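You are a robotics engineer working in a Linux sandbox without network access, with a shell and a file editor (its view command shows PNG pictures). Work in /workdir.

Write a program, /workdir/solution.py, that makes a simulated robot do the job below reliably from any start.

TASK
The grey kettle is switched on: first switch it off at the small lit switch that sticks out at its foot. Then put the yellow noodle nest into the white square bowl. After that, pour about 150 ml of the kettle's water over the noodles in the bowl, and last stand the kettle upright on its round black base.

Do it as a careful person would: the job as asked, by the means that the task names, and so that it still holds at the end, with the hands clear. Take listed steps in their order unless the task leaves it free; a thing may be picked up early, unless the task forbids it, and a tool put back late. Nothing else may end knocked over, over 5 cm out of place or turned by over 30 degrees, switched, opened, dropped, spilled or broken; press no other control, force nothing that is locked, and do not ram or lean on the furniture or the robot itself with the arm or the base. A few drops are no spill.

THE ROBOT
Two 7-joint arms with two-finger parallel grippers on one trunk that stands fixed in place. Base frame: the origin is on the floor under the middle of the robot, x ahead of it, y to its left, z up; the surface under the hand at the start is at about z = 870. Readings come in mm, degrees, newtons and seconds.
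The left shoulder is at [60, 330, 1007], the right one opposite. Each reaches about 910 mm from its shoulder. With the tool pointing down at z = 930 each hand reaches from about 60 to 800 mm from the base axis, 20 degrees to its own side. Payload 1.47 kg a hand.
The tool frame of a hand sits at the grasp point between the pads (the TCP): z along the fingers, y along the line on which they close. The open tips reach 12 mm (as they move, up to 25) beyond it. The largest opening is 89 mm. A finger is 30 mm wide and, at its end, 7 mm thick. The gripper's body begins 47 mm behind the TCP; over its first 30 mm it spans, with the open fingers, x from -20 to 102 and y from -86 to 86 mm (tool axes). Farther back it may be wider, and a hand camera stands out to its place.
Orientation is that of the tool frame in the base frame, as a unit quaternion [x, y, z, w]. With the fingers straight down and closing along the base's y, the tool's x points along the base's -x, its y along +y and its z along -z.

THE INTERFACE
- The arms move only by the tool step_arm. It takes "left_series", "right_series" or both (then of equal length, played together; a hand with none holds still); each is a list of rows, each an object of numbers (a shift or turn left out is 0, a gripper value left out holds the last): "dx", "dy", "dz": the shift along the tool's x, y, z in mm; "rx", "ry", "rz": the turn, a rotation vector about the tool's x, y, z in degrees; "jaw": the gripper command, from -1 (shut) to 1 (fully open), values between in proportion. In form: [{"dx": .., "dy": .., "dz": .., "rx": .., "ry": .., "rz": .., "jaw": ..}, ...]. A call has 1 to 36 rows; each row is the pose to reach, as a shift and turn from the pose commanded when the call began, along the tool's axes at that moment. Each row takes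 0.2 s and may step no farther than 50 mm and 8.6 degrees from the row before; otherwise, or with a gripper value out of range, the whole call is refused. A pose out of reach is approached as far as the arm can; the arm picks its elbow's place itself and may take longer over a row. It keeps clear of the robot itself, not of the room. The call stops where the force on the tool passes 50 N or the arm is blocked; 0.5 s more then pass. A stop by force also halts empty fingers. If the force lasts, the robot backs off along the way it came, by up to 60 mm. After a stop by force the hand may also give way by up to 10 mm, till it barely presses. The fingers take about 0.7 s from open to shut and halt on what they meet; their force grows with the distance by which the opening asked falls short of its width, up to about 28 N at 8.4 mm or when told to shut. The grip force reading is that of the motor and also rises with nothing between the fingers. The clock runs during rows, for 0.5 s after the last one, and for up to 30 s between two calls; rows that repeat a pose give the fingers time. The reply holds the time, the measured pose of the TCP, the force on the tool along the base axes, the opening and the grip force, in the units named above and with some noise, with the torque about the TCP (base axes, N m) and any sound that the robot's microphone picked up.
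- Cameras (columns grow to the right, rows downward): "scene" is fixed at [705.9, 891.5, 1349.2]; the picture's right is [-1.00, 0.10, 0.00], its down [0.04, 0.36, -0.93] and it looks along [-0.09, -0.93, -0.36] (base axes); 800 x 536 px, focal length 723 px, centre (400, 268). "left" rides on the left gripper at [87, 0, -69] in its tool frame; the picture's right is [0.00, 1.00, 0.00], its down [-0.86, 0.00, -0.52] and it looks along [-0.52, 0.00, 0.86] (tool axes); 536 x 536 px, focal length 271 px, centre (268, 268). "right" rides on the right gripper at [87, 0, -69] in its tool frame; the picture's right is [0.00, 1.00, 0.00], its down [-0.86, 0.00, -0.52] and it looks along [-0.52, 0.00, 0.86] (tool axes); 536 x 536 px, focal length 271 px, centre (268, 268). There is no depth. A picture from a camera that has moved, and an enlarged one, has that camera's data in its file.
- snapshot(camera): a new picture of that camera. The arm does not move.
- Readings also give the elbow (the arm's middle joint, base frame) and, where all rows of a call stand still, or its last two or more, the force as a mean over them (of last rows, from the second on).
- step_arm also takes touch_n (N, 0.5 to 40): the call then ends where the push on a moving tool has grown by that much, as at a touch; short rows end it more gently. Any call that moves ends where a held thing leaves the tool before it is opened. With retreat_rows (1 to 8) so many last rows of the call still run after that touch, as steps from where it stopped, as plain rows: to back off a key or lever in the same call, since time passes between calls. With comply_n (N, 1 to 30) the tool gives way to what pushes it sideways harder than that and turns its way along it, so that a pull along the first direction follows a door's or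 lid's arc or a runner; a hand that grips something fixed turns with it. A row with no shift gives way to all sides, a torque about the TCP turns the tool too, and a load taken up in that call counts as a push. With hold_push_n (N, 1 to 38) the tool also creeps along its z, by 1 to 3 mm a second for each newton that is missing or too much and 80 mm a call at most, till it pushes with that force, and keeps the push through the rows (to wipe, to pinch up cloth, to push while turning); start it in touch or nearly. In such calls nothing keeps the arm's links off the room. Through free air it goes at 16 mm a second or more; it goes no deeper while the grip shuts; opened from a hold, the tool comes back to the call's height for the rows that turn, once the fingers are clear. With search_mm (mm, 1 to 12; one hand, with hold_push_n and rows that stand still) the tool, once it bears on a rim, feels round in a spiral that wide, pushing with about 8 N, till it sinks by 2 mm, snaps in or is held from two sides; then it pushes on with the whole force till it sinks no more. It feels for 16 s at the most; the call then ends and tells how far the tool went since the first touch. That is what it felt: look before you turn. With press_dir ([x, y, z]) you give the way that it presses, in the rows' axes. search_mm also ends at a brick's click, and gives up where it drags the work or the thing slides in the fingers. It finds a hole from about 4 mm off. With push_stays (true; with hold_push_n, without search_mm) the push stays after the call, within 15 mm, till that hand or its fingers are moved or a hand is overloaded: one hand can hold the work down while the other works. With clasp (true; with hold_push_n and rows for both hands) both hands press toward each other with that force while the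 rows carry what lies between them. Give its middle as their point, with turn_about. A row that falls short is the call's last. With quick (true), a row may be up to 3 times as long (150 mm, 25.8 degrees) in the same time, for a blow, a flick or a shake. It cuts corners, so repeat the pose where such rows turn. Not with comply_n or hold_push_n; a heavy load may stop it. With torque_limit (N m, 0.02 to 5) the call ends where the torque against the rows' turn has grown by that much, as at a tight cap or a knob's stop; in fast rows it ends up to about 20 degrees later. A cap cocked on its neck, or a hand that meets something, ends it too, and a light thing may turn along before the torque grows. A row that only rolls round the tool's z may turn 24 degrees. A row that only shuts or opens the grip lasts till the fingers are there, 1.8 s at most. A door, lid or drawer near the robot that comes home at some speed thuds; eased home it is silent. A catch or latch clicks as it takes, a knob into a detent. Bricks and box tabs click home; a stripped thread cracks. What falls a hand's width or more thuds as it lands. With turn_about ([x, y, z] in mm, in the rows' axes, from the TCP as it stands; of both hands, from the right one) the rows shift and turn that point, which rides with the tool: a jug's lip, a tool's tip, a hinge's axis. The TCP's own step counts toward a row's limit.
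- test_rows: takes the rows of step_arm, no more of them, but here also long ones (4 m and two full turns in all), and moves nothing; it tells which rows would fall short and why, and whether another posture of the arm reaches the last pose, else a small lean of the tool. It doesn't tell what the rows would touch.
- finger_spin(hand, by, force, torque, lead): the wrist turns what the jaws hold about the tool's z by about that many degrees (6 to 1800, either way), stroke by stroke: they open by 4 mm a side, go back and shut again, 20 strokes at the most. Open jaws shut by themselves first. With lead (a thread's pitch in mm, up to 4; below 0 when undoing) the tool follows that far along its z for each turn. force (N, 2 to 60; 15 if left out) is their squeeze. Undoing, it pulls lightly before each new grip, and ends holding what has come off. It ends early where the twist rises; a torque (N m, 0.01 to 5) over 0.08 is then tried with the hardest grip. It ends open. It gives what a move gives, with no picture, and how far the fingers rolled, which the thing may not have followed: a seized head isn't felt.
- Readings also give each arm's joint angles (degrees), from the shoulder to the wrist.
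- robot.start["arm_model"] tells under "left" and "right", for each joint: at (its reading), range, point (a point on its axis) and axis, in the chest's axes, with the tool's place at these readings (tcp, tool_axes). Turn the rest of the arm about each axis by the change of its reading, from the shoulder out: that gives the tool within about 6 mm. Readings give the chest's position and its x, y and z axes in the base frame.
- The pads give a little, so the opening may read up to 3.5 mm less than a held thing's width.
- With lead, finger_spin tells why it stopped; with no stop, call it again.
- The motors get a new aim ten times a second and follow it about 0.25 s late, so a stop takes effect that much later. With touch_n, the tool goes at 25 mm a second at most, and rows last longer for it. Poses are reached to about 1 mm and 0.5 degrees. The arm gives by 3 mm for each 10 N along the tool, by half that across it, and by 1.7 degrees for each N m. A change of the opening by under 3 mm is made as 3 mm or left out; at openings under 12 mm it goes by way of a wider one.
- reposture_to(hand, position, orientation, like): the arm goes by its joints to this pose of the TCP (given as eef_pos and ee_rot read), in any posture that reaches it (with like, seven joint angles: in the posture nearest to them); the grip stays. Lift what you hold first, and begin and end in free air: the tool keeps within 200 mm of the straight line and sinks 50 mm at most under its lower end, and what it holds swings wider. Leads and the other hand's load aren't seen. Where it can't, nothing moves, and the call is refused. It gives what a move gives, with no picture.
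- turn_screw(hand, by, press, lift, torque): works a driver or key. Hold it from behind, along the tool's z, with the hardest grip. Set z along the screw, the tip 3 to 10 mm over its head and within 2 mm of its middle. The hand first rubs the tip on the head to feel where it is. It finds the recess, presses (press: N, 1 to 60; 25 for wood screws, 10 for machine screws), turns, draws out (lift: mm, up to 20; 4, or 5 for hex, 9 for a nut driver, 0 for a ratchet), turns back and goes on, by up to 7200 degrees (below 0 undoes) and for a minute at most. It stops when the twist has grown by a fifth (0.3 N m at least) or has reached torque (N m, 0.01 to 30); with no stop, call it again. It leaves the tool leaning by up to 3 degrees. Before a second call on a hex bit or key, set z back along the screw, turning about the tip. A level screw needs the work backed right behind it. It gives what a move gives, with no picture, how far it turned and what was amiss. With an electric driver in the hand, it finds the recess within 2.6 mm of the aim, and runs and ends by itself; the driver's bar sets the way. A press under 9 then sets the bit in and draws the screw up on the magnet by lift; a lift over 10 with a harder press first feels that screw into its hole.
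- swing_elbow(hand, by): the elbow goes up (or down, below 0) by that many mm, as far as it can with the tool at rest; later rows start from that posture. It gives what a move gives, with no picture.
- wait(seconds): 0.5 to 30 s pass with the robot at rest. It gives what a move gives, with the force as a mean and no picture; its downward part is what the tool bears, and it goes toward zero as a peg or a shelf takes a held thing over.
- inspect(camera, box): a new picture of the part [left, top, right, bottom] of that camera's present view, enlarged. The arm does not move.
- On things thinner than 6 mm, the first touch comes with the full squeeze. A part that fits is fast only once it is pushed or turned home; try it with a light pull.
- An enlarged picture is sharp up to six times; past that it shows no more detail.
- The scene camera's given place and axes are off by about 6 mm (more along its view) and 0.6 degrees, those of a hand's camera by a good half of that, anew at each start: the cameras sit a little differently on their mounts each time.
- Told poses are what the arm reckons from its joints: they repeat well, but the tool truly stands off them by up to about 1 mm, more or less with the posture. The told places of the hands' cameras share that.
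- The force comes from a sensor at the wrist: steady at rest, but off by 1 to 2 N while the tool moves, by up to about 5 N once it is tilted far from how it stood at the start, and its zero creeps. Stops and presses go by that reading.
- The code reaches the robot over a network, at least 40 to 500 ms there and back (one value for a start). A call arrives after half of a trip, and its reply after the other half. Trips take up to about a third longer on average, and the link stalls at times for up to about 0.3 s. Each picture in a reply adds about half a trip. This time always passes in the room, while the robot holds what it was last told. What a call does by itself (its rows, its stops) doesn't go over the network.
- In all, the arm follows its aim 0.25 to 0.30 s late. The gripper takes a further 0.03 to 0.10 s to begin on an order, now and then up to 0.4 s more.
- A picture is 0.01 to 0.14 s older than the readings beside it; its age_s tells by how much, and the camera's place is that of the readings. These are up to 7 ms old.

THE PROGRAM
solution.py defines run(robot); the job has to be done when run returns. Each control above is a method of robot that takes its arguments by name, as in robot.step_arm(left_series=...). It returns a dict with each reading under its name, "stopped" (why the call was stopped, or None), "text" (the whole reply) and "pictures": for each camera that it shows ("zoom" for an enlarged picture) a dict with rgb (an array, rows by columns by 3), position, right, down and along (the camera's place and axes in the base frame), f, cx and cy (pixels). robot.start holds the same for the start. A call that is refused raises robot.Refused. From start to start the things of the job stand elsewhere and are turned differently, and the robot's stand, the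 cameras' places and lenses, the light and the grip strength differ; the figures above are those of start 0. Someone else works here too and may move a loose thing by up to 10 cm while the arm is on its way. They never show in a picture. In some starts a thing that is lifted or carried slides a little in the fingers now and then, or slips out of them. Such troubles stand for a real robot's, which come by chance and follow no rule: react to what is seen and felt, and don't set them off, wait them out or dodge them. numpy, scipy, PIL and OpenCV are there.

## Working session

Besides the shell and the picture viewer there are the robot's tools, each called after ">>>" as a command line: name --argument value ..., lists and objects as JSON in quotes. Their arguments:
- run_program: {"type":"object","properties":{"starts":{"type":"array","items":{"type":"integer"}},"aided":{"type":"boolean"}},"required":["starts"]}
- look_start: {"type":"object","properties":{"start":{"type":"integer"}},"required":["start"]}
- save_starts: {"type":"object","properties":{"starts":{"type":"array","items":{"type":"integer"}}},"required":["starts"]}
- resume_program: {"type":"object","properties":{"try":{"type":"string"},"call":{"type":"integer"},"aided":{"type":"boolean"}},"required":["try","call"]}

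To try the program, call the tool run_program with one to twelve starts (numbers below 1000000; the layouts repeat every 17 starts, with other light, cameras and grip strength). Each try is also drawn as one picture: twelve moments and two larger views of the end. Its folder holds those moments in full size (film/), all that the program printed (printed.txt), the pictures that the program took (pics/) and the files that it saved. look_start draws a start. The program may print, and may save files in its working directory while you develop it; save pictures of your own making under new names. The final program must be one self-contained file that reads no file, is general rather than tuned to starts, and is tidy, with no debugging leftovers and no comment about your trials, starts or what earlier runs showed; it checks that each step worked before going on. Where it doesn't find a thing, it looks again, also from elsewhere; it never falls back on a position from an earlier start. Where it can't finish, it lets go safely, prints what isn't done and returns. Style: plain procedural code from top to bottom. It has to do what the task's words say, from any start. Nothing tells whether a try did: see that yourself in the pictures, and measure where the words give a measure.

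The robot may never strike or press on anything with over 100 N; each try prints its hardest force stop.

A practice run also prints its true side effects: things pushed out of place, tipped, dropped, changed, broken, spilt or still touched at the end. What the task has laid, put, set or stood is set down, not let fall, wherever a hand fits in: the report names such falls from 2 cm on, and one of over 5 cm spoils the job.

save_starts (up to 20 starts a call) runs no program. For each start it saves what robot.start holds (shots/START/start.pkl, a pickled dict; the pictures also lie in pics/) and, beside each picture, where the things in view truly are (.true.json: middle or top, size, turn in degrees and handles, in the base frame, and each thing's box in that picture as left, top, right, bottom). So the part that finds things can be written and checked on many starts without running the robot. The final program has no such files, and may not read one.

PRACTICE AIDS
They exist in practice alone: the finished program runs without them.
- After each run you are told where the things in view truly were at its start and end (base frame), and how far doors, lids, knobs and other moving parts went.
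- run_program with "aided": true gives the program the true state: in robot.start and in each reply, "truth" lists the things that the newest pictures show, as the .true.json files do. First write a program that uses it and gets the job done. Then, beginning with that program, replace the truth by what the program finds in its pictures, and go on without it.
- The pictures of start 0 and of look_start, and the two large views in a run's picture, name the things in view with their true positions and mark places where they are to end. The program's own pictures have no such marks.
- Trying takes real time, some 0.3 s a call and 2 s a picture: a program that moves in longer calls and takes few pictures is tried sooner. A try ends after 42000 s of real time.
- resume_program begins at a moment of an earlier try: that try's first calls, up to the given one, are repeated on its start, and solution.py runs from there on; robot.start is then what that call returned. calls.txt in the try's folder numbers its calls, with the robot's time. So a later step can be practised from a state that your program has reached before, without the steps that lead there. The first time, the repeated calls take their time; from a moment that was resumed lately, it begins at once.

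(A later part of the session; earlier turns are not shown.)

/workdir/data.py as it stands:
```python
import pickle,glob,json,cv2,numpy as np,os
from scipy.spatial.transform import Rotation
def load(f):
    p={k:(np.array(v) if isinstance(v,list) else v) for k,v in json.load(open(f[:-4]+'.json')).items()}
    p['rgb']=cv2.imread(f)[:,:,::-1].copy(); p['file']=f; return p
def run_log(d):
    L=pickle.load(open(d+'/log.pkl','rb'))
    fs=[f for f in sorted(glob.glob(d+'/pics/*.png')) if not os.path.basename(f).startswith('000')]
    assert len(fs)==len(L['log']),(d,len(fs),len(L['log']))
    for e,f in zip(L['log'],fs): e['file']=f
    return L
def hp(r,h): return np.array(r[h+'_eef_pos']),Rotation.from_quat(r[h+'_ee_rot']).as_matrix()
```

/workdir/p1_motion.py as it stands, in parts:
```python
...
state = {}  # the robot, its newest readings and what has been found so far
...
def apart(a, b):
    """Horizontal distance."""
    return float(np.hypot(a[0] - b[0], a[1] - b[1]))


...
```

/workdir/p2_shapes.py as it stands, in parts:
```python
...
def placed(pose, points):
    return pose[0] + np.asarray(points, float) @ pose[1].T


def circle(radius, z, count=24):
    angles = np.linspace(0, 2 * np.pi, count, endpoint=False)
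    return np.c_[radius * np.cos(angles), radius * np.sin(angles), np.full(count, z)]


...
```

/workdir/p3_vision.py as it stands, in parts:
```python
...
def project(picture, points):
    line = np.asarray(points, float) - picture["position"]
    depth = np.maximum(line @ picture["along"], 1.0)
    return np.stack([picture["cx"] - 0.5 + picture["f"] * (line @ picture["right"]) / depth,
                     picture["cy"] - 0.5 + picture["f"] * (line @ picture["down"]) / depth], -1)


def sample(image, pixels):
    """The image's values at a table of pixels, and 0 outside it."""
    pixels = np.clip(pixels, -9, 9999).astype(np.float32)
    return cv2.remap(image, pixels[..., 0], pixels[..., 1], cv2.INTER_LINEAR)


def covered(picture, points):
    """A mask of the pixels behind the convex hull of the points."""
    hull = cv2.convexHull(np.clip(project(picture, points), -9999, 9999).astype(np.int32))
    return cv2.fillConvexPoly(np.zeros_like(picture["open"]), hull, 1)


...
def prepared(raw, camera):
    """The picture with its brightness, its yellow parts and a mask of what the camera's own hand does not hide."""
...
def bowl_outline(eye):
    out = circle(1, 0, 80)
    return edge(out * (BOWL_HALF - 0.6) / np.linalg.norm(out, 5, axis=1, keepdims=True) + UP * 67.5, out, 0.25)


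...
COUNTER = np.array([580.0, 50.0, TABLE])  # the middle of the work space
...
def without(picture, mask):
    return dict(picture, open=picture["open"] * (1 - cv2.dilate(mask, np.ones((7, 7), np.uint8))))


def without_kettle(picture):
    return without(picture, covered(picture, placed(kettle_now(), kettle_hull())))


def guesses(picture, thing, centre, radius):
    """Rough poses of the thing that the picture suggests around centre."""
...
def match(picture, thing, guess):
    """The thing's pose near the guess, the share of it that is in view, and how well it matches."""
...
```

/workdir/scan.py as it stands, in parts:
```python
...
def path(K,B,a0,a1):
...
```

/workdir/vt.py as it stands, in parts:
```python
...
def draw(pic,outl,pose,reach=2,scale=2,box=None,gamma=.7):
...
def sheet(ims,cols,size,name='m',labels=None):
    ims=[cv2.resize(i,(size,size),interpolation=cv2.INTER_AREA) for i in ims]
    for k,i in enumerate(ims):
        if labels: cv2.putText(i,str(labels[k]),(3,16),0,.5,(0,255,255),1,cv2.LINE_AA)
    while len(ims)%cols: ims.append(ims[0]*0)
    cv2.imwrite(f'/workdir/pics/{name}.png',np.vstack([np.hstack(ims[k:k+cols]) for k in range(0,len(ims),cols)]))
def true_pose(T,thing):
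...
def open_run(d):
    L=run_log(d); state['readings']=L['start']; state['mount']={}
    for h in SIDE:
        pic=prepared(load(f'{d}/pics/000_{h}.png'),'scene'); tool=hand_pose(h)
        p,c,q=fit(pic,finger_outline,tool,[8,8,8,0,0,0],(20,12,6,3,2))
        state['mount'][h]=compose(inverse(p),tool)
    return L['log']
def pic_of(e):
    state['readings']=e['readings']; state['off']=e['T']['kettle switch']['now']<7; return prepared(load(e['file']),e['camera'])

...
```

View /workdir/runs/022_start31/film.png

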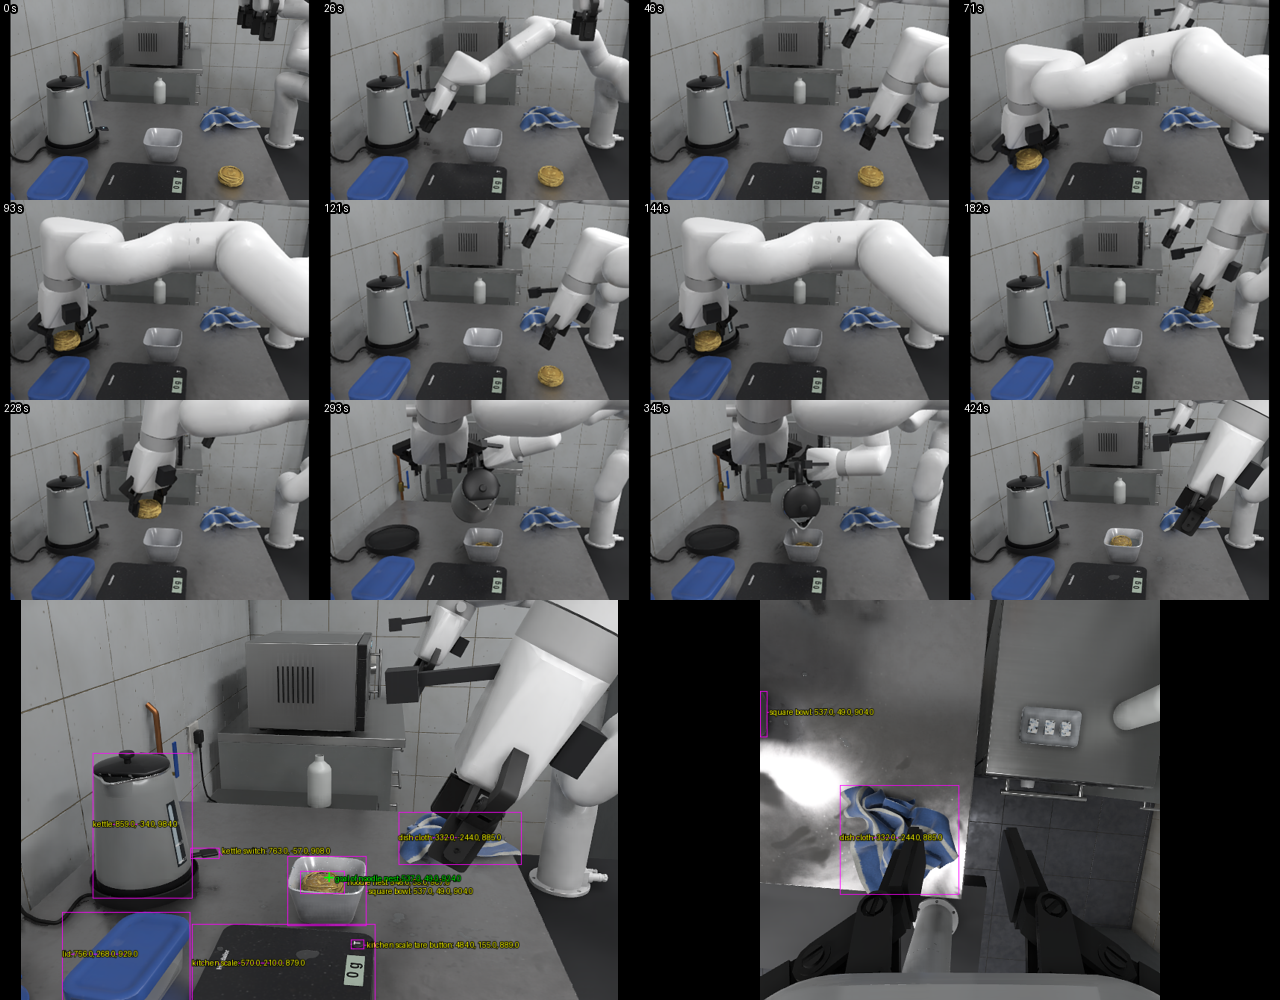

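```bash
cd /workdir; for s in 17 18; do grep -v "snapshot\|inspect" runs/022_start$s/dev.txt | grep -A9 "set_gap<take_kettle.*gap=2" | cut -c1-420; echo; done; for s in 21 22 23 24 27 31 32 33 46; do echo $s; grep -v "snapshot\|inspect\|~" runs/022_start$s/dev.txt | grep -A7 "set_gap<take_kettle.*gap=2" | grep -v SPOT| sed -e 's/follow<//' -e 's/stops so.*//' | cut -c1-220; done
```

```text
 56 117.2 [144] follow<set_gap<take_kettle r p=[ 904.4 -176.9 1013.9] F=[ 0.2  1.5 -0.3] T=[-8 15  8] gap=22.8/28 q=12,56,0,47,-23,30,25
      ~ kettle switch [ 814. -110.  908.    0.    0.] 
      ~ kettle [910. -86. 984.   0.   0.] -90.0
      ~ kettle lid [ 910.  -58. 1085.   -0.    0.] 
 57 119.7 [149] follow<move<move_kettle r p=[ 905.2 -179.9 1021.9] F=[  1.4  -0.5 -12.9] T=[-123   11    2] gap=23.2/28 q=12,58,1,42,-22,34,23 slip=[-0.4  3.1 -1.1][0.8 0.1 0.3]
 58 122.0 [152] follow<settle<move_kettle r p=[ 903.7 -177.2 1016.2] F=[  0.3   0.  -11.8] T=[-120    7    4] gap=23.2/28 q=11,57,1,44,-21,33,23 slip=[ 0.7  4.1 -2.1][ 0.8 -0.4 -0.1] stops so far: 1 stopped in row 4 (right hand): the arm was blocked; the commanded pose is now the measured one
 59 124.0 [155] weigh<take_kettle<run r p=[ 903.8 -177.1 1016.4] F=[  0.2  -0.2 -11.8] T=[-119    3    0] gap=23.2/28 q=12,57,1,44,-21,33,23 slip=[ 0.6  4.4 -1.8][ 0.9 -0.3 -0.2] stops so far: 1
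      GRIP change [-2.3  3.  -2.1] [ 0.7  0.2 -0.5] err [-2.9 -1.4 -0.2] [-0.3  0.5 -0.3]
      SPOT bowl True [599. -63.] err [-0.8  0.4 -0.5] 0.85/1.00*
 62 135.1 [172] follow<move<move_kettle r p=[ 619.9 -277.4 1118.6] F=[  0.4  -0.4 -13.4] T=[-126  -16    2] gap=25.3/28 q=0,-13,5,129,-1,15,-1 slip=[ 8.3 -4.1 -5.8][-0.6 -3.1  2.1] stops so far: 1

 52  89.2 [115] follow<set_gap<take_kettle r p=[ 903.7 -177.2 1013.9] F=[-0.5  2.  -0.3] T=[-17  -1   7] gap=22.9/27 q=12,56,-1,47,-24,30,27
      ~ kettle switch [ 813. -110.  908.    0.    0.] 
      ~ kettle [910. -86. 984.   0.   0.] -90.0
      ~ kettle lid [ 910.  -58. 1085.   -0.    0.] 
 53  91.4 [119] follow<move<move_kettle r p=[ 903.5 -178.7 1018.4] F=[ -0.4   0.1 -13.7] T=[-135   -4    0] gap=23.2/28 q=12,57,0,44,-23,33,26 slip=[ 1.1  1.2 -1.6][ 0.7 -0.   1.4]
 54  93.3 [121] follow<settle<move_kettle r p=[ 902.9 -177.5 1018.6] F=[ -0.2  -0.1 -13.5] T=[-135   -3    1] gap=23.2/28 q=12,57,0,43,-22,34,25 slip=[ 1.4  3.4 -1.8][ 1.  -0.2  0.8] stops so far: 1 stopped in row 4 (right hand): the arm was blocked; the commanded pose is now the measured one
 55  94.9 [124] weigh<take_kettle<run r p=[ 902.8 -177.7 1017.6] F=[ -0.5   0.1 -12.9] T=[-133    0    1] gap=23.2/28 q=12,57,0,44,-22,34,25 slip=[ 1.6  3.6 -2. ][ 1.2 -0.2  1.1] stops so far: 1
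      GRIP change [-1.8  1.8 -5.1] [0.4 0.1 0.7] err [-3.5 -1.8 -3. ] [-0.8  0.3 -0.4]
      SPOT bowl True [611. -21.] err [-2.  -0.7 -0.1] 0.84/0.99*
 58 103.8 [139] follow<move<move_kettle r p=[ 642.3 -237.1 1121.7] F=[ -0.4  -0.1 -13.5] T=[-131  -31    1] gap=25.7/28 q=1,-8,8,124,-5,14,3 slip=[11.1 -6.  -4.9][-0.8 -3.7  2.2] stops so far: 1

21
 52  96.2 [129] set_gap<take_kettle r p=[ 853.6 -123.3 1013.8] F=[-1.4  0.4  1.3] T=[-37  32   2] gap=22.9/28 q=15,45,2,65,-39,26,44
 53  98.3 [132] move<move_kettle r p=[ 853.2 -125.  1037.3] F=[ -1.9  -0.3 -11.6] T=[-133    2    6] gap=23.5/28 q=15,44,3,63,-37,30,41 slip=[ 4.1  2.3 -1.5][ 0.7 -0.2  0.6]
 54 100.5 [135] settle<move_kettle r p=[ 853.2 -122.7 1046.4] F=[ -1.7  -0.3 -11.6] T=[-132    3    3] gap=23.5/28 q=15,44,4,62,-37,31,41 slip=[ 5.2  3.  -2.4][ 0.7 -0.6  0.3]
 55 102.1 [137] weigh<take_kettle<run r p=[ 853.2 -122.3 1046.4] F=[ -1.7  -0.3 -11.7] T=[-133    1    5] gap=23.5/28 q=15,44,4,62,-37,31,41 slip=[ 4.5  2.6 -2.5][ 0.6 -0.3  0.4]
      GRIP change [ 1.5  0.4 -6.2] [-0.1 -0.5 -0. ] err [-3.4 -2.3 -3.7] [-0.7 -0.1 -0.4]
 58 111.9 [153] move<move_kettle r p=[ 580.5 -264.2 1114. ] F=[ -1.7  -0.7 -11.8] T=[-128  -29    7] gap=24.1/28 q=8,-21,0,138,2,12,-7 slip=[ 4.5 -1.2  2.3][-0.1 -0.6  1.1]
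 59 113.2 [155] settle<move_kettle r p=[ 580.3 -262.6 1118.3] F=[ -1.7  -0.1 -11.8] T=[-132  -26    0] gap=24.1/28 q=7,-21,0,137,2,14,-5 slip=[ 4.7 -1.1  1.9][ 0.1 -0.8  1.1]
22
 69 111.3 [143] set_gap<take_kettle r p=[ 854.9 -127.4 1013.5] F=[1.  2.2 0. ] T=[-17  30 -19] gap=22.9/28 q=16,45,0,66,-35,25,41
 70 114.5 [147] move<move_kettle r p=[ 856.  -129.6 1042.4] F=[  0.2  -0.2 -12.8] T=[-129    2    0] gap=23.1/28 q=15,44,2,63,-33,29,37 slip=[ 1.7  2.  -1.8][ 0.4 -0.3 -0.2]
 71 115.5 [149] settle<move_kettle r p=[ 854.3 -127.1 1041.3] F=[  0.   -0.1 -13.1] T=[-131    2   -2] gap=23.1/28 q=15,44,2,64,-33,29,38 slip=[ 2.1  1.7 -1.6][ 0.4 -0.2  0.1]
 72 117.2 [151] weigh<take_kettle<run r p=[ 854.2 -126.9 1041.4] F=[  0.2  -0.1 -13.1] T=[-133    1   -1] gap=23.1/28 q=15,44,2,64,-33,29,38 slip=[ 1.4  2.4 -1.2][ 0.6 -0.  -0.1]
      GRIP change [-0.8  0.6 -0.8] [ 0.5 -0.2 -0.8] err [-2.2 -1.8  0.4] [-0.1 -0.2 -0.7]
 75 126.6 [167] move<move_kettle r p=[ 599.  -272.  1108.4] F=[  0.    0.2 -13.1] T=[-134  -24   -1] gap=23.9/28 q=4,-17,2,135,4,12,-8 slip=[ 3.8 -1.3 -2.6][-0.6 -0.9  1.4]
 76 127.6 [170] settle<move_kettle r p=[ 598.1 -270.8 1113.2] F=[  0.1   0.  -13. ] T=[-131  -19   -2] gap=23.9/28 q=4,-17,2,134,4,14,-7 slip=[ 3.7 -1.1 -2.5][-0.5 -0.8  1.3]
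23
 51 109.3 [137] set_gap<take_kettle r p=[ 855.7 -226.5 1013.1] F=[-0.3  1.9  0. ] T=[-14  -2   3] gap=22.8/28 q=5,39,3,76,-31,17,31
 52 112.7 [142] move<move_kettle r p=[ 856.3 -228.4 1041. ] F=[ -0.2   0.6 -12.9] T=[-149    1   -3] gap=23.1/28 q=3,38,6,74,-28,21,27 slip=[ 1.2  3.1 -1.6][ 0.6 -0.1 -0.5]
 53 114.0 [145] settle<move_kettle r p=[ 855.1 -226.5 1041.2] F=[  0.    0.5 -13. ] T=[-143    1    1] gap=23.1/27 q=4,38,5,75,-30,20,28 slip=[ 1.3  2.3 -2. ][ 0.5 -0.3 -0.1]
 54 116.0 [147] weigh<take_kettle<run r p=[ 855.1 -226.5 1041.2] F=[  0.    0.4 -12.9] T=[-145    1    0] gap=23.1/28 q=4,38,5,75,-30,20,28 slip=[ 1.   2.2 -1.7][ 0.5 -0.2 -0. ]
      GRIP change [-0.5  4.1 -0.3] [ 0.2 -0.9 -0.8] err [-1.9  1.9  1.5] [-0.3 -0.6 -0.7]
 57 126.4 [164] move<move_kettle r p=[ 596.2 -316.9 1108.1] F=[ -0.2   0.5 -12.8] T=[-144   -8    0] gap=24.1/28 q=-5,-18,7,136,9,12,-10 slip=[ 3.6 -4.9 -3.1][-0.3 -0.1  1.5]
 58 127.8 [166] settle<move_kettle r p=[ 597.8 -317.4 1110.9] F=[ -0.2   0.4 -12.9] T=[-144  -10   -1] gap=24.1/28 q=-4,-18,6,135,9,13,-11 slip=[ 2.8 -4.9 -3.6][-0.2  0.   1.7]
24
 93 167.1 [212] set_gap<take_kettle r p=[ 858.  -176.7 1013.5] F=[-0.1  0.9  0.2] T=[-27  26  12] gap=22.8/28 q=4,43,12,69,-45,24,42 
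 94 169.5 [215] move<move_kettle r p=[ 857.3 -178.6 1037.2] F=[ -0.1  -0.7 -12.9] T=[-130    1    7] gap=23.2/28 q=3,42,14,68,-43,27,39 slip=[ 2.2 -0.6 -2.1][ 0.4 -0.4  0. ] 
 95 171.5 [219] settle<move_kettle r p=[ 858.7 -175.4 1046.4] F=[  0.1  -0.5 -12.8] T=[-129    1    6] gap=23.2/28 q=3,42,15,66,-42,29,38 slip=[ 2.4 -0.5 -2.1][ 0.5 -0.4  0.3] 
 96 173.2 [221] weigh<take_kettle<run r p=[ 858.7 -175.7 1046.4] F=[ -0.1  -0.7 -12.8] T=[-129    1    6] gap=23.2/28 q=3,42,14,66,-42,29,38 slip=[ 1.9 -0.4 -2.2][ 0.6 -0.3  0.4] 
      GRIP change [ 1.4 -0.2 -1.3] [ 0.6 -0.9 -0.4] err [-0.5  0.4  0.6] [ 0.1 -0.6 -0.8]
 99 184.0 [239] move<move_kettle r p=[ 562.3 -378.6 1108.5] F=[  0.   -0.7 -12.7] T=[-127    6    7] gap=23.7/27 q=-10,-24,5,141,12,15,-14 slip=[ 2.3 -1.6 -2.1][-0.5 -0.   0.9] 
100 185.8 [242] move<move_kettle r p=[ 549.9 -388.1 1112. ] F=[  0.3  -0.2 -12.5] T=[-129    8    2] gap=23.7/29 q=-9,-27,3,142,12,16,-16 slip=[ 2.3 -1.  -2.1][-0.1  0.1  1. ] 
27
106 183.6 [231] set_gap<take_kettle r p=[ 856.6 -125.3 1013.8] F=[-0.2  0.6 -0.4] T=[-36  26  -7] gap=22.8/28 q=15,45,1,65,-36,25,40
107 185.8 [235] move<move_kettle r p=[ 856.7 -127.  1036.1] F=[  0.1   0.3 -13.7] T=[-138  -10   -5] gap=23.1/28 q=14,44,3,63,-34,29,37 slip=[ 0.5  1.9 -1.1][ 0.7  0.1 -0.4]
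108 187.9 [237] settle<move_kettle r p=[ 856.4 -123.6 1047.5] F=[ -0.1   0.2 -13.2] T=[-138   -5   -3] gap=23.1/28 q=15,44,3,62,-34,29,38 slip=[ 1.5  0.5 -2. ][ 0.3 -0.3 -0.5]
109 189.6 [240] weigh<take_kettle<run r p=[ 856.5 -124.  1047.3] F=[ -0.3   0.3 -13.6] T=[-138  -10   -4] gap=23.1/28 q=15,44,3,62,-34,29,38 slip=[ 1.4  0.2 -1.9][-0.  -0.2 -0.5]
      GRIP change [-0.2 -4.1 -6.6] [-0.4  0.  -1.5] err [-1.4 -4.2 -4.8] [-0.5  0.2 -1.2]
112 197.9 [255] move<move_kettle r p=[ 666.2 -270.3 1118.3] F=[  0.    0.2 -13.8] T=[-136  -28   -2] gap=24.1/28 q=-6,-5,12,122,-1,12,-2 slip=[3.3 0.5 2.5][-0.1 -1.1  2.2]
113 199.0 [258] settle<move_kettle r p=[ 666.2 -270.3 1119.6] F=[  0.    0.2 -13.3] T=[-134  -22   -3] gap=24.1/28 q=-6,-5,12,121,-1,12,-2 slip=[3.6 1.2 2.5][ 0.  -1.2  2.3]
31
184 268.8 [394] set_gap<take_kettle r p=[ 855.6 -127.9 1013.7] F=[-0.1  2.1  0.2] T=[-6 10  3] gap=22.8/28 q=16,45,0,66,-36,25,40
185 271.0 [398] move<move_kettle r p=[ 855.6 -130.6 1036.1] F=[  0.1   0.7 -13. ] T=[-130   -1   -4] gap=23.3/28 q=15,44,2,64,-34,28,38 slip=[ 0.3  1.  -1.6][ 0.7 -0.   0.6]
186 273.0 [401] settle<move_kettle r p=[ 856.1 -126.9 1046.6] F=[  0.2   0.1 -13. ] T=[-138    7    0] gap=23.3/28 q=15,44,2,62,-33,30,37 slip=[ 0.9  0.1 -1.5][ 0.6 -0.2  0.7]
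187 274.6 [404] weigh<take_kettle<run r p=[ 856.3 -127.1 1046.8] F=[  0.3   0.1 -12.8] T=[-137    8   -1] gap=23.3/28 q=15,44,2,62,-33,30,37 slip=[ 0.5  0.4 -1.6][ 0.7 -0.1  0.9]
      GRIP change [ 0.5 -2.6 -4. ] [-0.  -0.6  0.8] err [-0.  -2.9 -2.4] [-0.8 -0.5 -0.1]
190 282.6 [418] move<move_kettle r p=[ 601.3 -162.3 1116.8] F=[ -0.1  -0.1 -12.9] T=[-134  -39    6] gap=24.0/28 q=7,-13,10,130,4,12,-5 slip=[ 2.4 -2.1 -0.5][-0.3 -0.8  1.4]
191 284.5 [420] settle<move_kettle r p=[ 602.3 -159.9 1113. ] F=[  0.    0.1 -12.8] T=[-129  -39   -1] gap=24.0/28 q=6,-12,12,130,2,12,-3 slip=[ 2.7 -1.9 -0.5][-0.2 -0.8  1.3]
32
 54  98.7 [130] set_gap<take_kettle r p=[ 856.2  -75.7 1013.9] F=[ 0.3  0.6 -0.1] T=[-20  32   3] gap=22.6/28 q=20,50,0,56,-36,31,43
 55 101.1 [134] move<move_kettle r p=[ 856.   -77.2 1035.3] F=[ -0.2  -0.5 -12.6] T=[-131    4    5] gap=23.0/28 q=20,50,1,54,-34,34,40 slip=[ 1.9  1.2 -2.1][ 0.7 -0.3 -0.1]
 56 103.2 [137] settle<move_kettle r p=[ 856.9  -74.1 1048.4] F=[  0.5  -0.7 -12.8] T=[-133   10    4] gap=23.0/28 q=20,50,1,51,-33,36,39 slip=[ 2.3  0.8 -2.5][ 0.6 -0.3 -0.1]
 57 104.9 [139] weigh<take_kettle<run r p=[ 856.8  -74.2 1047.9] F=[  0.4  -0.4 -12.6] T=[-135   12    1] gap=23.0/28 q=20,50,1,51,-33,36,40 slip=[ 2.9  0.3 -2.4][ 0.4 -0.6 -0.1]
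      GRIP change [ 1.4  1.6 -2.1] [ 0.2 -0.9 -0.5] err [-1.5  1.4  0.3] [-0.1 -0.3 -0.4]
 60 115.6 [156] move<move_kettle r p=[ 576.5 -326.8 1105.4] F=[  0.4  -0.4 -12.6] T=[-132    8    6] gap=23.8/28 q=9,-22,-9,140,-15,13,10 slip=[ 2.2 -3.8 -1.1][ 0.  -0.   1.5]
 61 119.0 [161] move<move_kettle r p=[ 521.4 -374.2 1113.3] F=[  0.6  -0.2 -12.6] T=[-134    8    3] gap=23.8/28 q=10,-35,-16,147,-15,18,2 slip=[ 2.6 -3.7 -1.5][-0.2 -0.2  1.3]
33
 78 126.2 [167] set_gap<take_kettle r p=[ 857.4 -174.5 1013.6] F=[0.6 0.1 1.8] T=[-30  33   8] gap=22.9/28 q=10,42,2,71,-34,21,36
 79 128.4 [171] move<move_kettle r p=[ 857.4 -175.9 1036.8] F=[  0.4  -0.5 -11. ] T=[-127   32    3] gap=23.1/28 q=9,41,4,68,-32,25,33 slip=[ 3.   1.4 -1.5][ 0.7 -0.1 -0.6]
 80 130.3 [173] settle<move_kettle r p=[ 857.5 -173.8 1046.9] F=[  0.4  -0.8 -11. ] T=[-130   30    6] gap=23.1/27 q=10,40,4,68,-32,25,33 slip=[ 3.3  0.4 -1.8][ 0.4 -0.3 -0.2]
 81 131.9 [175] weigh<take_kettle<run r p=[ 857.5 -173.7 1046.7] F=[  0.4  -0.3 -11.1] T=[-131   36    2] gap=23.1/28 q=10,40,4,68,-32,25,33 slip=[ 3.2 -0.  -1.9][ 0.3 -0.3 -0.2]
      GRIP change [-1.8  3.8 -2.2] [ 0.2 -0.1 -0.1] err [-5.   3.8 -0.2] [-0.   0.1  0.1]
 84 140.3 [190] move<move_kettle r p=[ 573.2 -251.3 1114.5] F=[  0.5  -0.7 -10.9] T=[-130    3    7] gap=23.9/28 q=3,-22,6,138,9,14,-12 slip=[ 6.8 -7.  -1.7][-0.4 -1.1  0.6]
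 85 142.0 [193] settle<move_kettle r p=[ 573.6 -249.5 1112.4] F=[ -0.1  -0.3 -10.8] T=[-132   -1    3] gap=23.9/28 q=4,-22,6,138,9,14,-12 slip=[ 6.9 -7.1 -1.5][-0.4 -1.   0.9]
46
 73 120.7 [155] set_gap<take_kettle r p=[ 855.3 -175.4 1013.9] F=[-0.1  0.5  0.5] T=[-17  16  13] gap=22.8/28 q=4,42,11,70,-45,24,43
 74 123.9 [159] move<move_kettle r p=[ 856.2 -175.9 1041.4] F=[ -0.1   0.1 -12.3] T=[-135    9    3] gap=23.2/28 q=4,41,13,68,-42,28,38 slip=[ 3.2  0.5 -2. ][ 0.6 -0.5  0.5]
 75 125.0 [161] settle<move_kettle r p=[ 855.  -175.9 1043.2] F=[  0.1  -0.4 -12.4] T=[-132    8    6] gap=23.2/28 q=4,41,12,69,-43,27,40 slip=[ 3.3 -0.3 -2.2][ 0.5 -0.4  0.7]
 76 126.6 [163] weigh<take_kettle<run r p=[ 855.  -175.8 1043.2] F=[  0.2  -0.4 -12.3] T=[-130    9    6] gap=23.2/28 q=4,41,12,69,-43,27,40 slip=[ 3.2 -0.5 -2.3][ 0.4 -0.4  0.7]
      GRIP change [-0.2 -0.8 -2.3] [ 0.3 -0.8  0.2] err [-3.5 -0.2  0. ] [-0.2 -0.4 -0.5]
 79 136.4 [179] move<move_kettle r p=[ 608.6 -377.8 1111.4] F=[  0.   -0.3 -13.1] T=[-130    3    5] gap=23.6/28 q=-13,-15,8,133,7,12,-9 slip=[ 4.6 -0.8 -1.4][ 0.  -0.2  1.2]
 80 137.4 [181] settle<move_kettle r p=[ 608.5 -379.3 1112.1] F=[ -0.1  -0.8 -12.5] T=[-125    9   10] gap=23.6/28 q=-14,-15,9,133,7,13,-8 slip=[ 4.7 -1.3 -1.1][-0.  -0.1  1. ]
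```

```bash
cd /workdir; cat > w5.py <<'E'
exec(open('vt.py').read())
rows=[]
for d in sorted(glob.glob('runs/022_start*')):
    L=open_run(d); n=0
    for e in L:
        w=e['who']
        if e['file'].endswith('zoom.png') or 'square bowl' not in e['T']: continue
        if not any(k in w for k in ('enter_bowl','switch_off','slide_bowl','flip_switch','bring_over_bowl','nest_into_bowl')): continue
        n+=1
        if n>26: break
        pic=pic_of(e); t=true_pose(e['T'],'bowl')
        p2=without(pic,pic['yellow'])
        if e['held'] is not None:
            state['held']=e['held']; p2=without_kettle(p2); state.pop('held')
        for g in [t]+guesses(p2,'bowl',e['belief']['bowl'][0],170):
            pose,seen,q=match(p2,'bowl',g)
            if seen<0.25 or q<0.35: continue
            m=covered(p2,placed(pose,circle(48,69)))*p2['open']>.5
            if m.sum()<10: continue
            c=np.median(pic['rgb'][m],axis=0); a=np.median(pic['rgb'][pic['open']>.5],axis=0)
            rows.append((d[-2:],os.path.basename(e['file']),apart(pose[0],t[0]),seen,q,c.mean()/a.mean(),c[2]/c[0],a[2]/a[0],apart(pose[0],e['belief']['bowl'][0])))
pickle.dump(rows,open('w5.pkl','wb'))
A=np.array([r[2:] for r in rows]); T=A[A[:,0]<8]; F=A[A[:,0]>=8]
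np.set_printoptions(precision=2)
print(len(T),len(F))
for n,X in (('true',T),('false',F)):
    print(n); print(np.percentile(X[:,1:6],[0,2,10,50,90,98,100],axis=0))
print('weak true'); [print(r[:2],np.array(r[2:])) for r in rows if r[2]<8 and r[4]<.68 and r[3]>.35]
print('strong false'); [print(r[:2],np.array(r[2:])) for r in rows if r[2]>=8 and r[4]>.55 and r[3]>.35 and r[5]>.7 and r[6]<1.4]
E
time python3 w5.py
```

```text
242 233
true
[[0.25 0.49 0.82 0.9  0.88]
 [0.28 0.6  0.82 0.92 0.9 ]
 [0.56 0.7  0.93 0.95 0.96]
 [0.84 0.88 1.09 1.04 1.  ]
 [1.   1.   1.32 1.09 1.06]
 [1.   1.   1.54 1.12 1.1 ]
 [1.   1.   1.61 1.15 1.11]]
false
[[0.25 0.35 0.28 0.89 0.88]
 [0.26 0.36 0.35 0.92 0.9 ]
 [0.32 0.37 0.49 0.98 0.96]
 [0.55 0.49 1.1  1.04 1.03]
 [1.   0.71 2.17 1.48 1.15]
 [1.   0.85 3.05 2.14 1.18]
 [1.   0.93 3.23 2.4  1.18]]
weak true
('19', '009_right.png') [2.33 0.8  0.66 1.12 1.09 1.04 1.97]
('19', '016_right.png') [0.88 1.   0.6  1.19 1.08 1.04 3.09]
('21', '073_left.png') [4.8  0.82 0.65 1.11 1.05 1.03 3.86]
('21', '078_left.png') [4.94 0.84 0.63 0.97 1.05 1.03 3.03]
('23', '051_right.png') [7.92 1.   0.49 0.96 0.91 0.91 9.78]
('24', '122_left.png') [5.21 0.84 0.66 1.12 1.04 1.04 5.16]
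('24', '128_left.png') [5.02 0.84 0.66 0.98 1.05 1.05 3.67]
('24', '128_left.png') [5.11 0.84 0.64 0.98 1.05 1.05 3.63]
('27', '107_right.png') [3.71 0.72 0.52 1.42 1.05 0.96 3.  ]
('27', '109_right.png') [2.73 0.57 0.61 1.32 1.04 0.95 2.23]
('27', '116_right.png') [1.53 1.   0.59 0.93 0.94 0.97 0.11]
('27', '116_right.png') [1.55 1.   0.59 0.93 0.94 0.97 0.13]
('27', '117_right.png') [1.52 1.   0.68 0.93 0.93 0.97 0.09]
('33', '051_left.png') [  1.25   0.61   0.63   1.15   1.07   1.02 143.96]
('46', '069_right.png') [3.72 0.57 0.5  1.   1.03 0.97 5.51]
strong false
('17', '003_right.png') [12.86  0.4   0.66  1.11  1.03  1.04 11.08]
('17', '005_right.png') [146.3    0.39   0.84   1.79   1.05   1.04 148.69]
('17', '018_right.png') [146.14   0.36   0.83   1.94   1.05   1.04   0.74]
('17', '041_left.png') [ 10.17   0.57   0.59   1.2    1.15   1.09 155.94]
('17', '057_left.png') [156.36   0.59   0.6    2.18   1.1    1.08 155.99]
('18', '005_right.png') [105.97   0.39   0.61   1.91   0.97   1.01 106.39]
('19', '003_right.png') [16.61  0.47  0.58  1.06  1.09  1.06 20.19]
('22', '003_right.png') [17.63  0.45  0.58  1.05  1.03  1.02 21.9 ]
('22', '013_right.png') [14.77  1.    0.59  1.45  1.03  0.99 14.08]
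('22', '021_right.png') [14.75  0.99  0.58  1.44  1.03  0.98 13.99]
('22', '061_left.png') [149.87   0.4    0.56   1.78   0.99   0.95 149.5 ]
('23', '005_right.png') [116.46   0.36   0.62   1.45   0.92   0.96 119.47]
('23', '018_right.png') [116.8    0.36   0.55   1.74   0.92   0.96 119.8 ]
('24', '122_left.png') [8.1  0.82 0.88 1.14 1.05 1.04 7.67]
('24', '128_left.png') [8.59 0.82 0.89 0.99 1.04 1.05 0.62]
('24', '133_left.png') [8.5  0.84 0.88 1.07 1.05 1.05 0.33]
('27', '021_right.png') [161.17   0.41   0.82   1.84   1.04   1.04 161.34]
('27', '031_right.png') [161.05   0.4    0.81   1.84   1.04   1.03   0.53]
('27', '107_right.png') [13.78  0.66  0.57  1.42  1.05  0.96 14.82]
('31', '060_left.png') [329.84   0.36   0.62   1.64   1.18   1.17  59.22]
('31', '070_left.png') [329.39   0.36   0.62   1.61   1.15   1.17  58.51]
('31', '111_left.png') [328.53   0.38   0.57   1.64   1.14   1.18  59.01]
('33', '011_right.png') [142.8    0.44   0.74   1.74   0.97   0.99 143.92]
('33', '022_right.png') [143.19   0.41   0.76   1.8    0.96   0.99   0.83]
('33', '051_left.png') [180.4    0.56   0.6    1.36   1.03   1.02  45.52]
('46', '009_right.png') [155.89   0.36   0.59   0.96   0.99   0.99 157.5 ]
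real	1m50.388s
user	1m47.388s
sys	0m5.284s
```

```bash
cd /workdir; cat > w6.py <<'E'
exec(open('vt.py').read())
C=[('27','107',1),('27','109',1),('27','116',1),('46','069',1),('33','051',1),('19','016',1),('23','051',1),('21','078',1),('17','005',0),('17','057',0),('33','051',0),('22','013',0)]
ims=[];lab=[]
for s,n,tr in C:
    L=open_run(f'runs/022_start{s}'); e=[e for e in L if os.path.basename(e['file']).startswith(n)][0]
    pic=pic_of(e); t=true_pose(e['T'],'bowl'); p2=without(pic,pic['yellow'])
    c=[match(p2,'bowl',g) for g in [t]+guesses(p2,'bowl',e['belief']['bowl'][0],170)]
    c=[x for x in c if (apart(x[0][0],t[0])<8)==tr]; pose,seen,q=max(c,key=lambda x:x[2])
    ims.append(draw(p2,bowl_outline,pose,box='auto' if tr else None)); lab.append(f'{s} {n} {tr} {seen:.2f}/{q:.2f}')
sheet(ims,4,450,'m',lab)
E
python3 w6.py
```

```text
(no output)
```

View /workdir/pics/m.png

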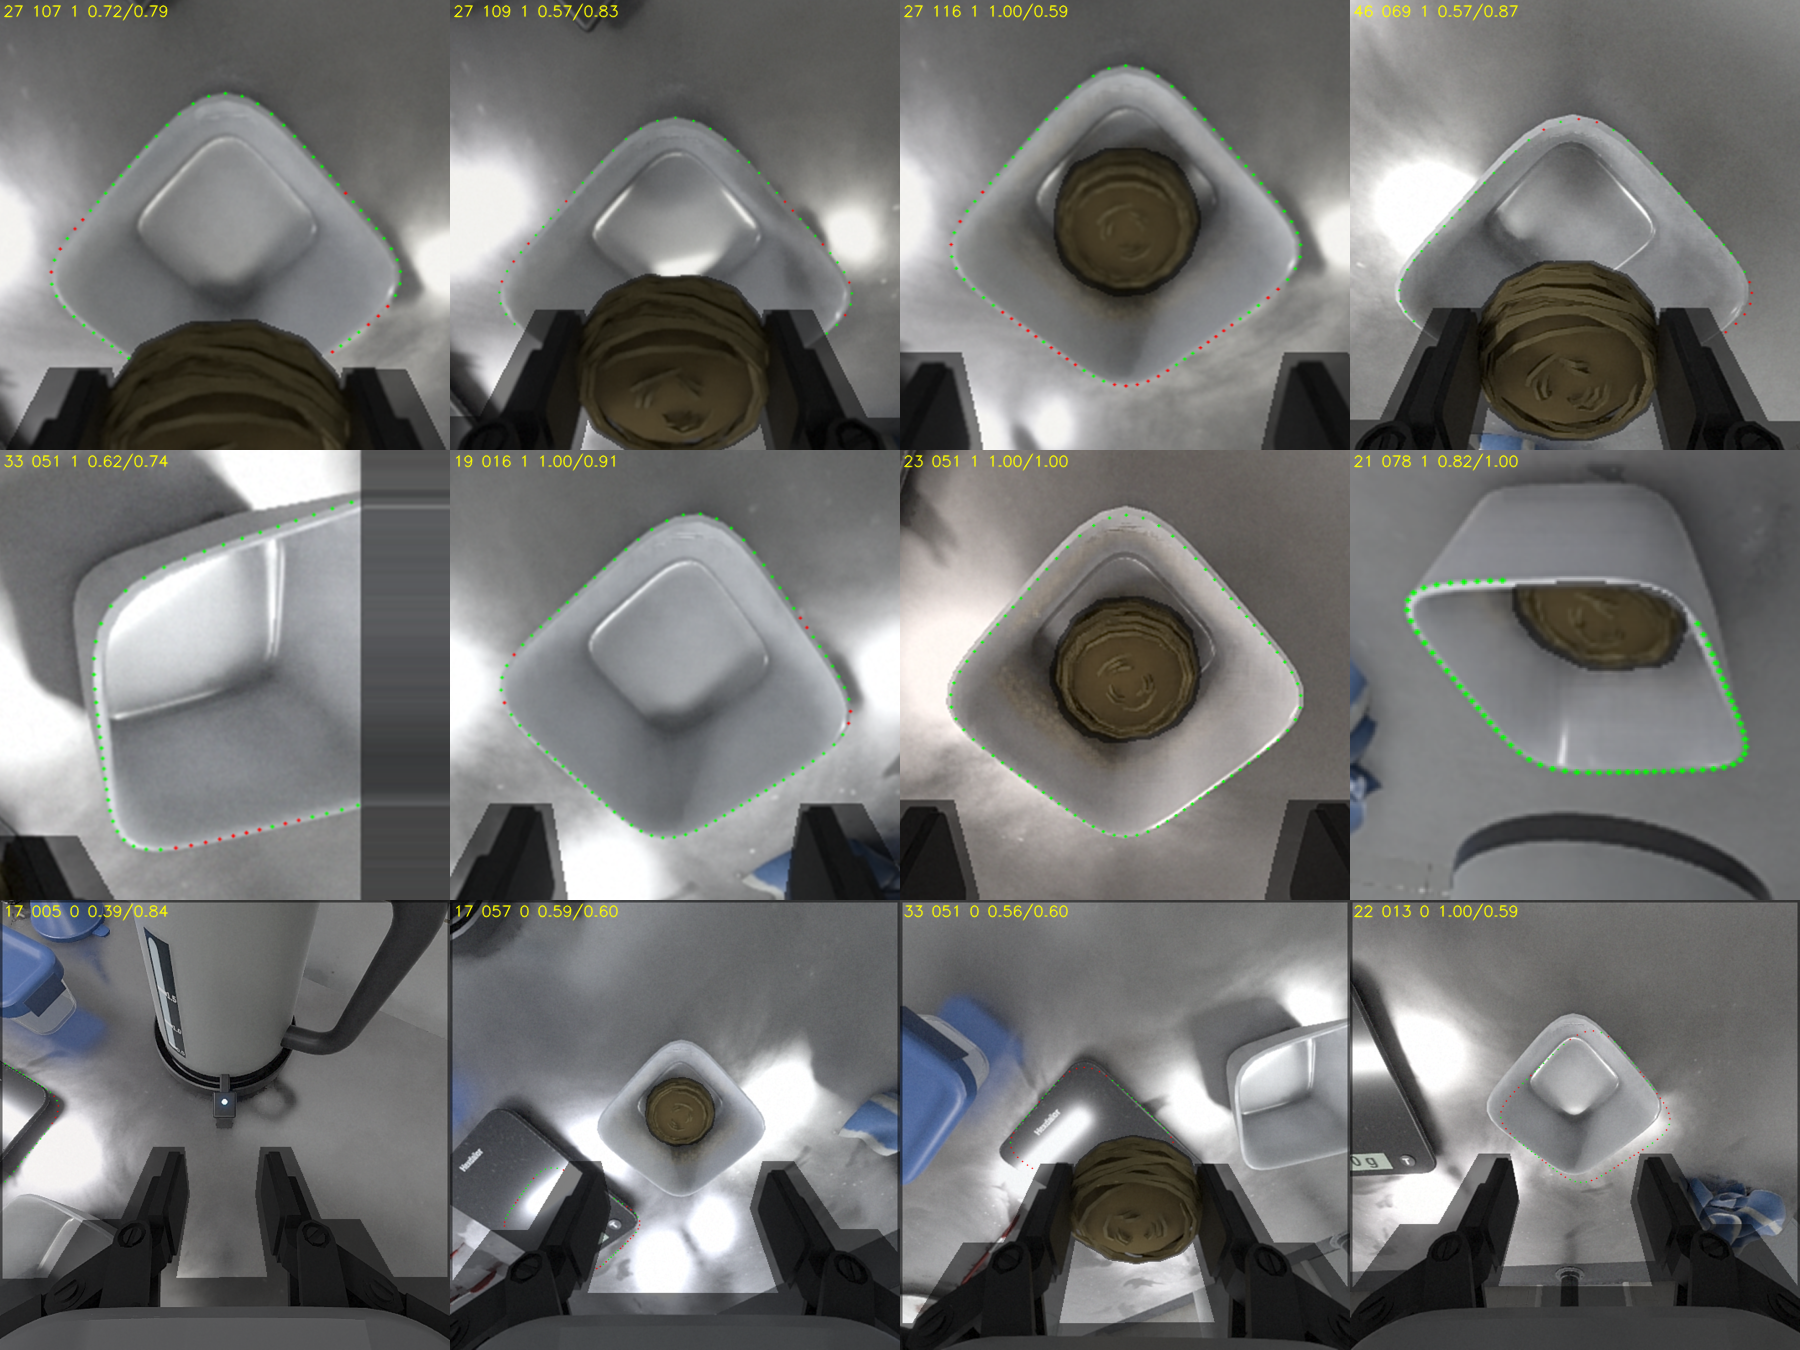

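```bash
cd /workdir; cat > w5.py <<'E'
exec(open('vt.py').read())
rows=[]
def feats(p2,pose):
    ring=bowl_outline(None)[:,:3]
    pts=np.stack([ring*[k,k,1] for k in (0.8,0.88,0.95)])
    px=project(p2,placed(pose,pts)); ok=sample(p2['open'],px)>.99
    c=sample(p2['rgb'],px)[ok]; a=np.median(p2['rgb'],axis=(0,1))
    if len(c)<10: return None
    r=c/a
    return np.percentile(r.mean(1),20), np.percentile(r.min(1),20), np.percentile(r[:,2]/r[:,0],80)
def add(tag,p2,t,centre,radius,belief):
    for g in [t]+guesses(p2,'bowl',centre,radius):
        pose,seen,q=match(p2,'bowl',g)
        if seen<0.35 or q<0.35: continue
        f=feats(p2,pose)
        if f: rows.append((*tag,apart(pose[0],t[0]),seen,q,*f,apart(pose[0],belief)))
for d in sorted(glob.glob('runs/022_start*')):
    L=open_run(d); n=0
    e=L[0]; state['readings']=e['readings']
    add((d[-2:],'scene'),prepared(load(d+'/pics/000_scene.png'),'scene'),true_pose(e['T'],'bowl'),COUNTER,450,COUNTER)
    for e in L:
        w=e['who']
        if e['file'].endswith('zoom.png') or 'square bowl' not in e['T']: continue
        if not any(k in w for k in ('enter_bowl','switch_off','slide_bowl','flip_switch','bring_over_bowl','nest_into_bowl')): continue
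        n+=1
        if n>26: break
        pic=pic_of(e); t=true_pose(e['T'],'bowl')
        p2=without(pic,pic['yellow'])
        if e['held'] is not None:
            state['held']=e['held']; p2=without_kettle(p2); state.pop('held')
        add((d[-2:],os.path.basename(e['file'])),p2,t,e['belief']['bowl'][0],170,e['belief']['bowl'][0])
pickle.dump(rows,open('w5.pkl','wb'))
A=np.array([r[2:] for r in rows]); T=A[A[:,0]<20]; F=A[A[:,0]>=50]
np.set_printoptions(precision=2)
print(len(T),len(F))
for n,X in (('true',T),('false',F)):
    print(n); print(np.percentile(X[:,1:6],[0,2,10,50,90,98,100],axis=0))
print('dark true'); [print(r[:2],np.array(r[2:])) for r in rows if r[2]<20 and r[6]<.8]
print('strong false'); [print(r[:2],np.array(r[2:])) for r in rows if r[2]>=20 and r[4]>.45 and r[6]>.6]
E
time python3 w5.py
```

```text
313 140
true
[[0.36 0.35 0.5  0.49 0.99]
 [0.42 0.36 0.71 0.68 1.01]
 [0.56 0.45 0.87 0.86 1.01]
 [0.85 0.81 1.08 1.06 1.04]
 [1.   1.   1.34 1.31 1.08]
 [1.   1.   1.48 1.44 1.1 ]
 [1.   1.   1.62 1.58 1.28]]
false
[[0.35 0.35 0.28 0.27 0.93]
 [0.36 0.36 0.33 0.31 0.94]
 [0.38 0.38 0.37 0.36 0.98]
 [0.54 0.49 0.7  0.52 1.03]
 [0.87 0.65 1.35 1.32 2.14]
 [1.   0.83 1.65 1.63 2.39]
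 [1.   0.93 2.01 1.94 2.63]]
dark true
('19', 'scene') [  3.12   1.     0.68   0.74   0.72   1.05 178.25]
('19', 'scene') [  5.49   1.     0.81   0.78   0.77   1.05 179.11]
('19', '003_right.png') [16.61  0.47  0.58  0.63  0.62  1.03 20.19]
('22', '003_right.png') [17.63  0.45  0.58  0.5   0.49  1.03 21.9 ]
('24', '003_right.png') [16.73  0.49  0.54  0.79  0.78  1.02 19.36]
('24', '094_right.png') [14.87  0.5   0.55  0.71  0.69  1.07 15.09]
('27', 'scene') [  0.96   1.     0.46   0.73   0.65   1.28 125.58]
('27', 'scene') [ 15.15   1.     0.84   0.76   0.75   1.03 125.1 ]
('32', '046_right.png') [1.26 0.57 0.85 0.8  0.79 1.06 1.73]
('32', '046_right.png') [1.26 0.57 0.85 0.8  0.79 1.06 1.73]
('32', '055_right.png') [12.42  1.    0.39  0.81  0.8   1.02 13.28]
('33', '066_left.png') [12.89  1.    0.47  0.66  0.63  1.05 12.92]
('33', '067_left.png') [13.02  1.    0.46  0.67  0.66  1.04 13.05]
('33', '107_left.png') [17.82  1.    0.38  0.77  0.76  1.02 13.02]
('33', '112_left.png') [18.84  0.81  0.46  0.68  0.67  1.01 14.72]
('33', '112_left.png') [17.55  1.    0.36  0.77  0.76  1.02 12.57]
('46', '003_right.png') [16.73  0.81  0.35  0.69  0.66  1.03  2.6 ]
('46', '069_right.png') [0.96 0.57 0.87 0.79 0.77 1.07 2.15]
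('46', '069_right.png') [3.72 0.57 0.5  0.72 0.69 1.07 5.51]
strong false
('17', '005_right.png') [74.87  0.53  0.45  1.45  1.44  0.99 75.74]
('17', '046_left.png') [147.46   0.35   0.54   1.61   1.59   1.06 145.65]
('17', '056_left.png') [158.03   0.59   0.47   0.63   0.62   1.04 157.65]
('17', '057_left.png') [156.36   0.59   0.6    0.94   0.93   1.05 155.99]
('21', 'scene') [ 24.05   1.     0.69   0.78   0.77   1.04 122.16]
('21', '049_left.png') [167.76   0.57   0.46   2.     1.94   1.02 168.45]
('22', '061_left.png') [149.87   0.4    0.56   1.34   1.3    1.07 149.5 ]
('23', 'scene') [ 28.04   1.     0.99   1.23   1.23   1.   118.61]
('23', 'scene') [ 29.62   1.     1.     1.22   1.22   1.   117.01]
('27', 'scene') [169.21   1.     0.49   0.64   0.63   1.06  60.19]
('27', '009_right.png') [113.71   0.5    0.55   0.82   0.81   1.03 112.92]
('27', '036_right.png') [ 27.69   0.36   0.52   0.78   0.75   0.99 138.94]
('31', '005_right.png') [287.16   0.4    0.88   1.01   0.66   2.23 154.32]
('31', '017_right.png') [286.84   0.35   0.93   1.02   0.67   2.23   0.49]
('31', '041_left.png') [318.41   0.49   0.54   1.21   0.99   1.57  42.34]
('31', '048_left.png') [321.76   0.38   0.6    1.27   0.9    1.92  47.37]
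('31', '051_left.png') [316.48   0.51   0.46   1.23   1.     1.59  41.15]
('31', '060_left.png') [329.84   0.36   0.62   1.33   1.09   1.46  59.22]
('31', '060_left.png') [319.87   0.42   0.56   1.32   1.04   1.53  46.3 ]
('31', '070_left.png') [329.39   0.36   0.62   1.34   1.1    1.46  58.51]
('31', '070_left.png') [320.16   0.42   0.59   1.3    1.03   1.55  46.54]
('31', '078_left.png') [328.86   0.36   0.52   1.33   1.07   1.5   58.23]
('31', '111_left.png') [328.53   0.38   0.57   1.33   1.08   1.48  59.01]
('32', 'scene') [ 26.82   1.     0.68   0.91   0.89   1.06 183.35]
('32', 'scene') [557.11   1.     0.54   0.9    0.61   2.05 354.83]
('32', 'scene') [287.2    1.     0.47   0.66   0.65   1.04 142.53]
('32', '043_right.png') [154.47   0.47   0.5    0.86   0.74   1.67 157.03]
('32', '046_right.png') [142.43   0.39   0.52   0.88   0.72   1.63 143.19]
('32', '087_left.png') [45.2   1.    0.49  0.86  0.85  1.03 50.89]
real	2m9.164s
user	2m9.711s
sys	0m2.608s
```

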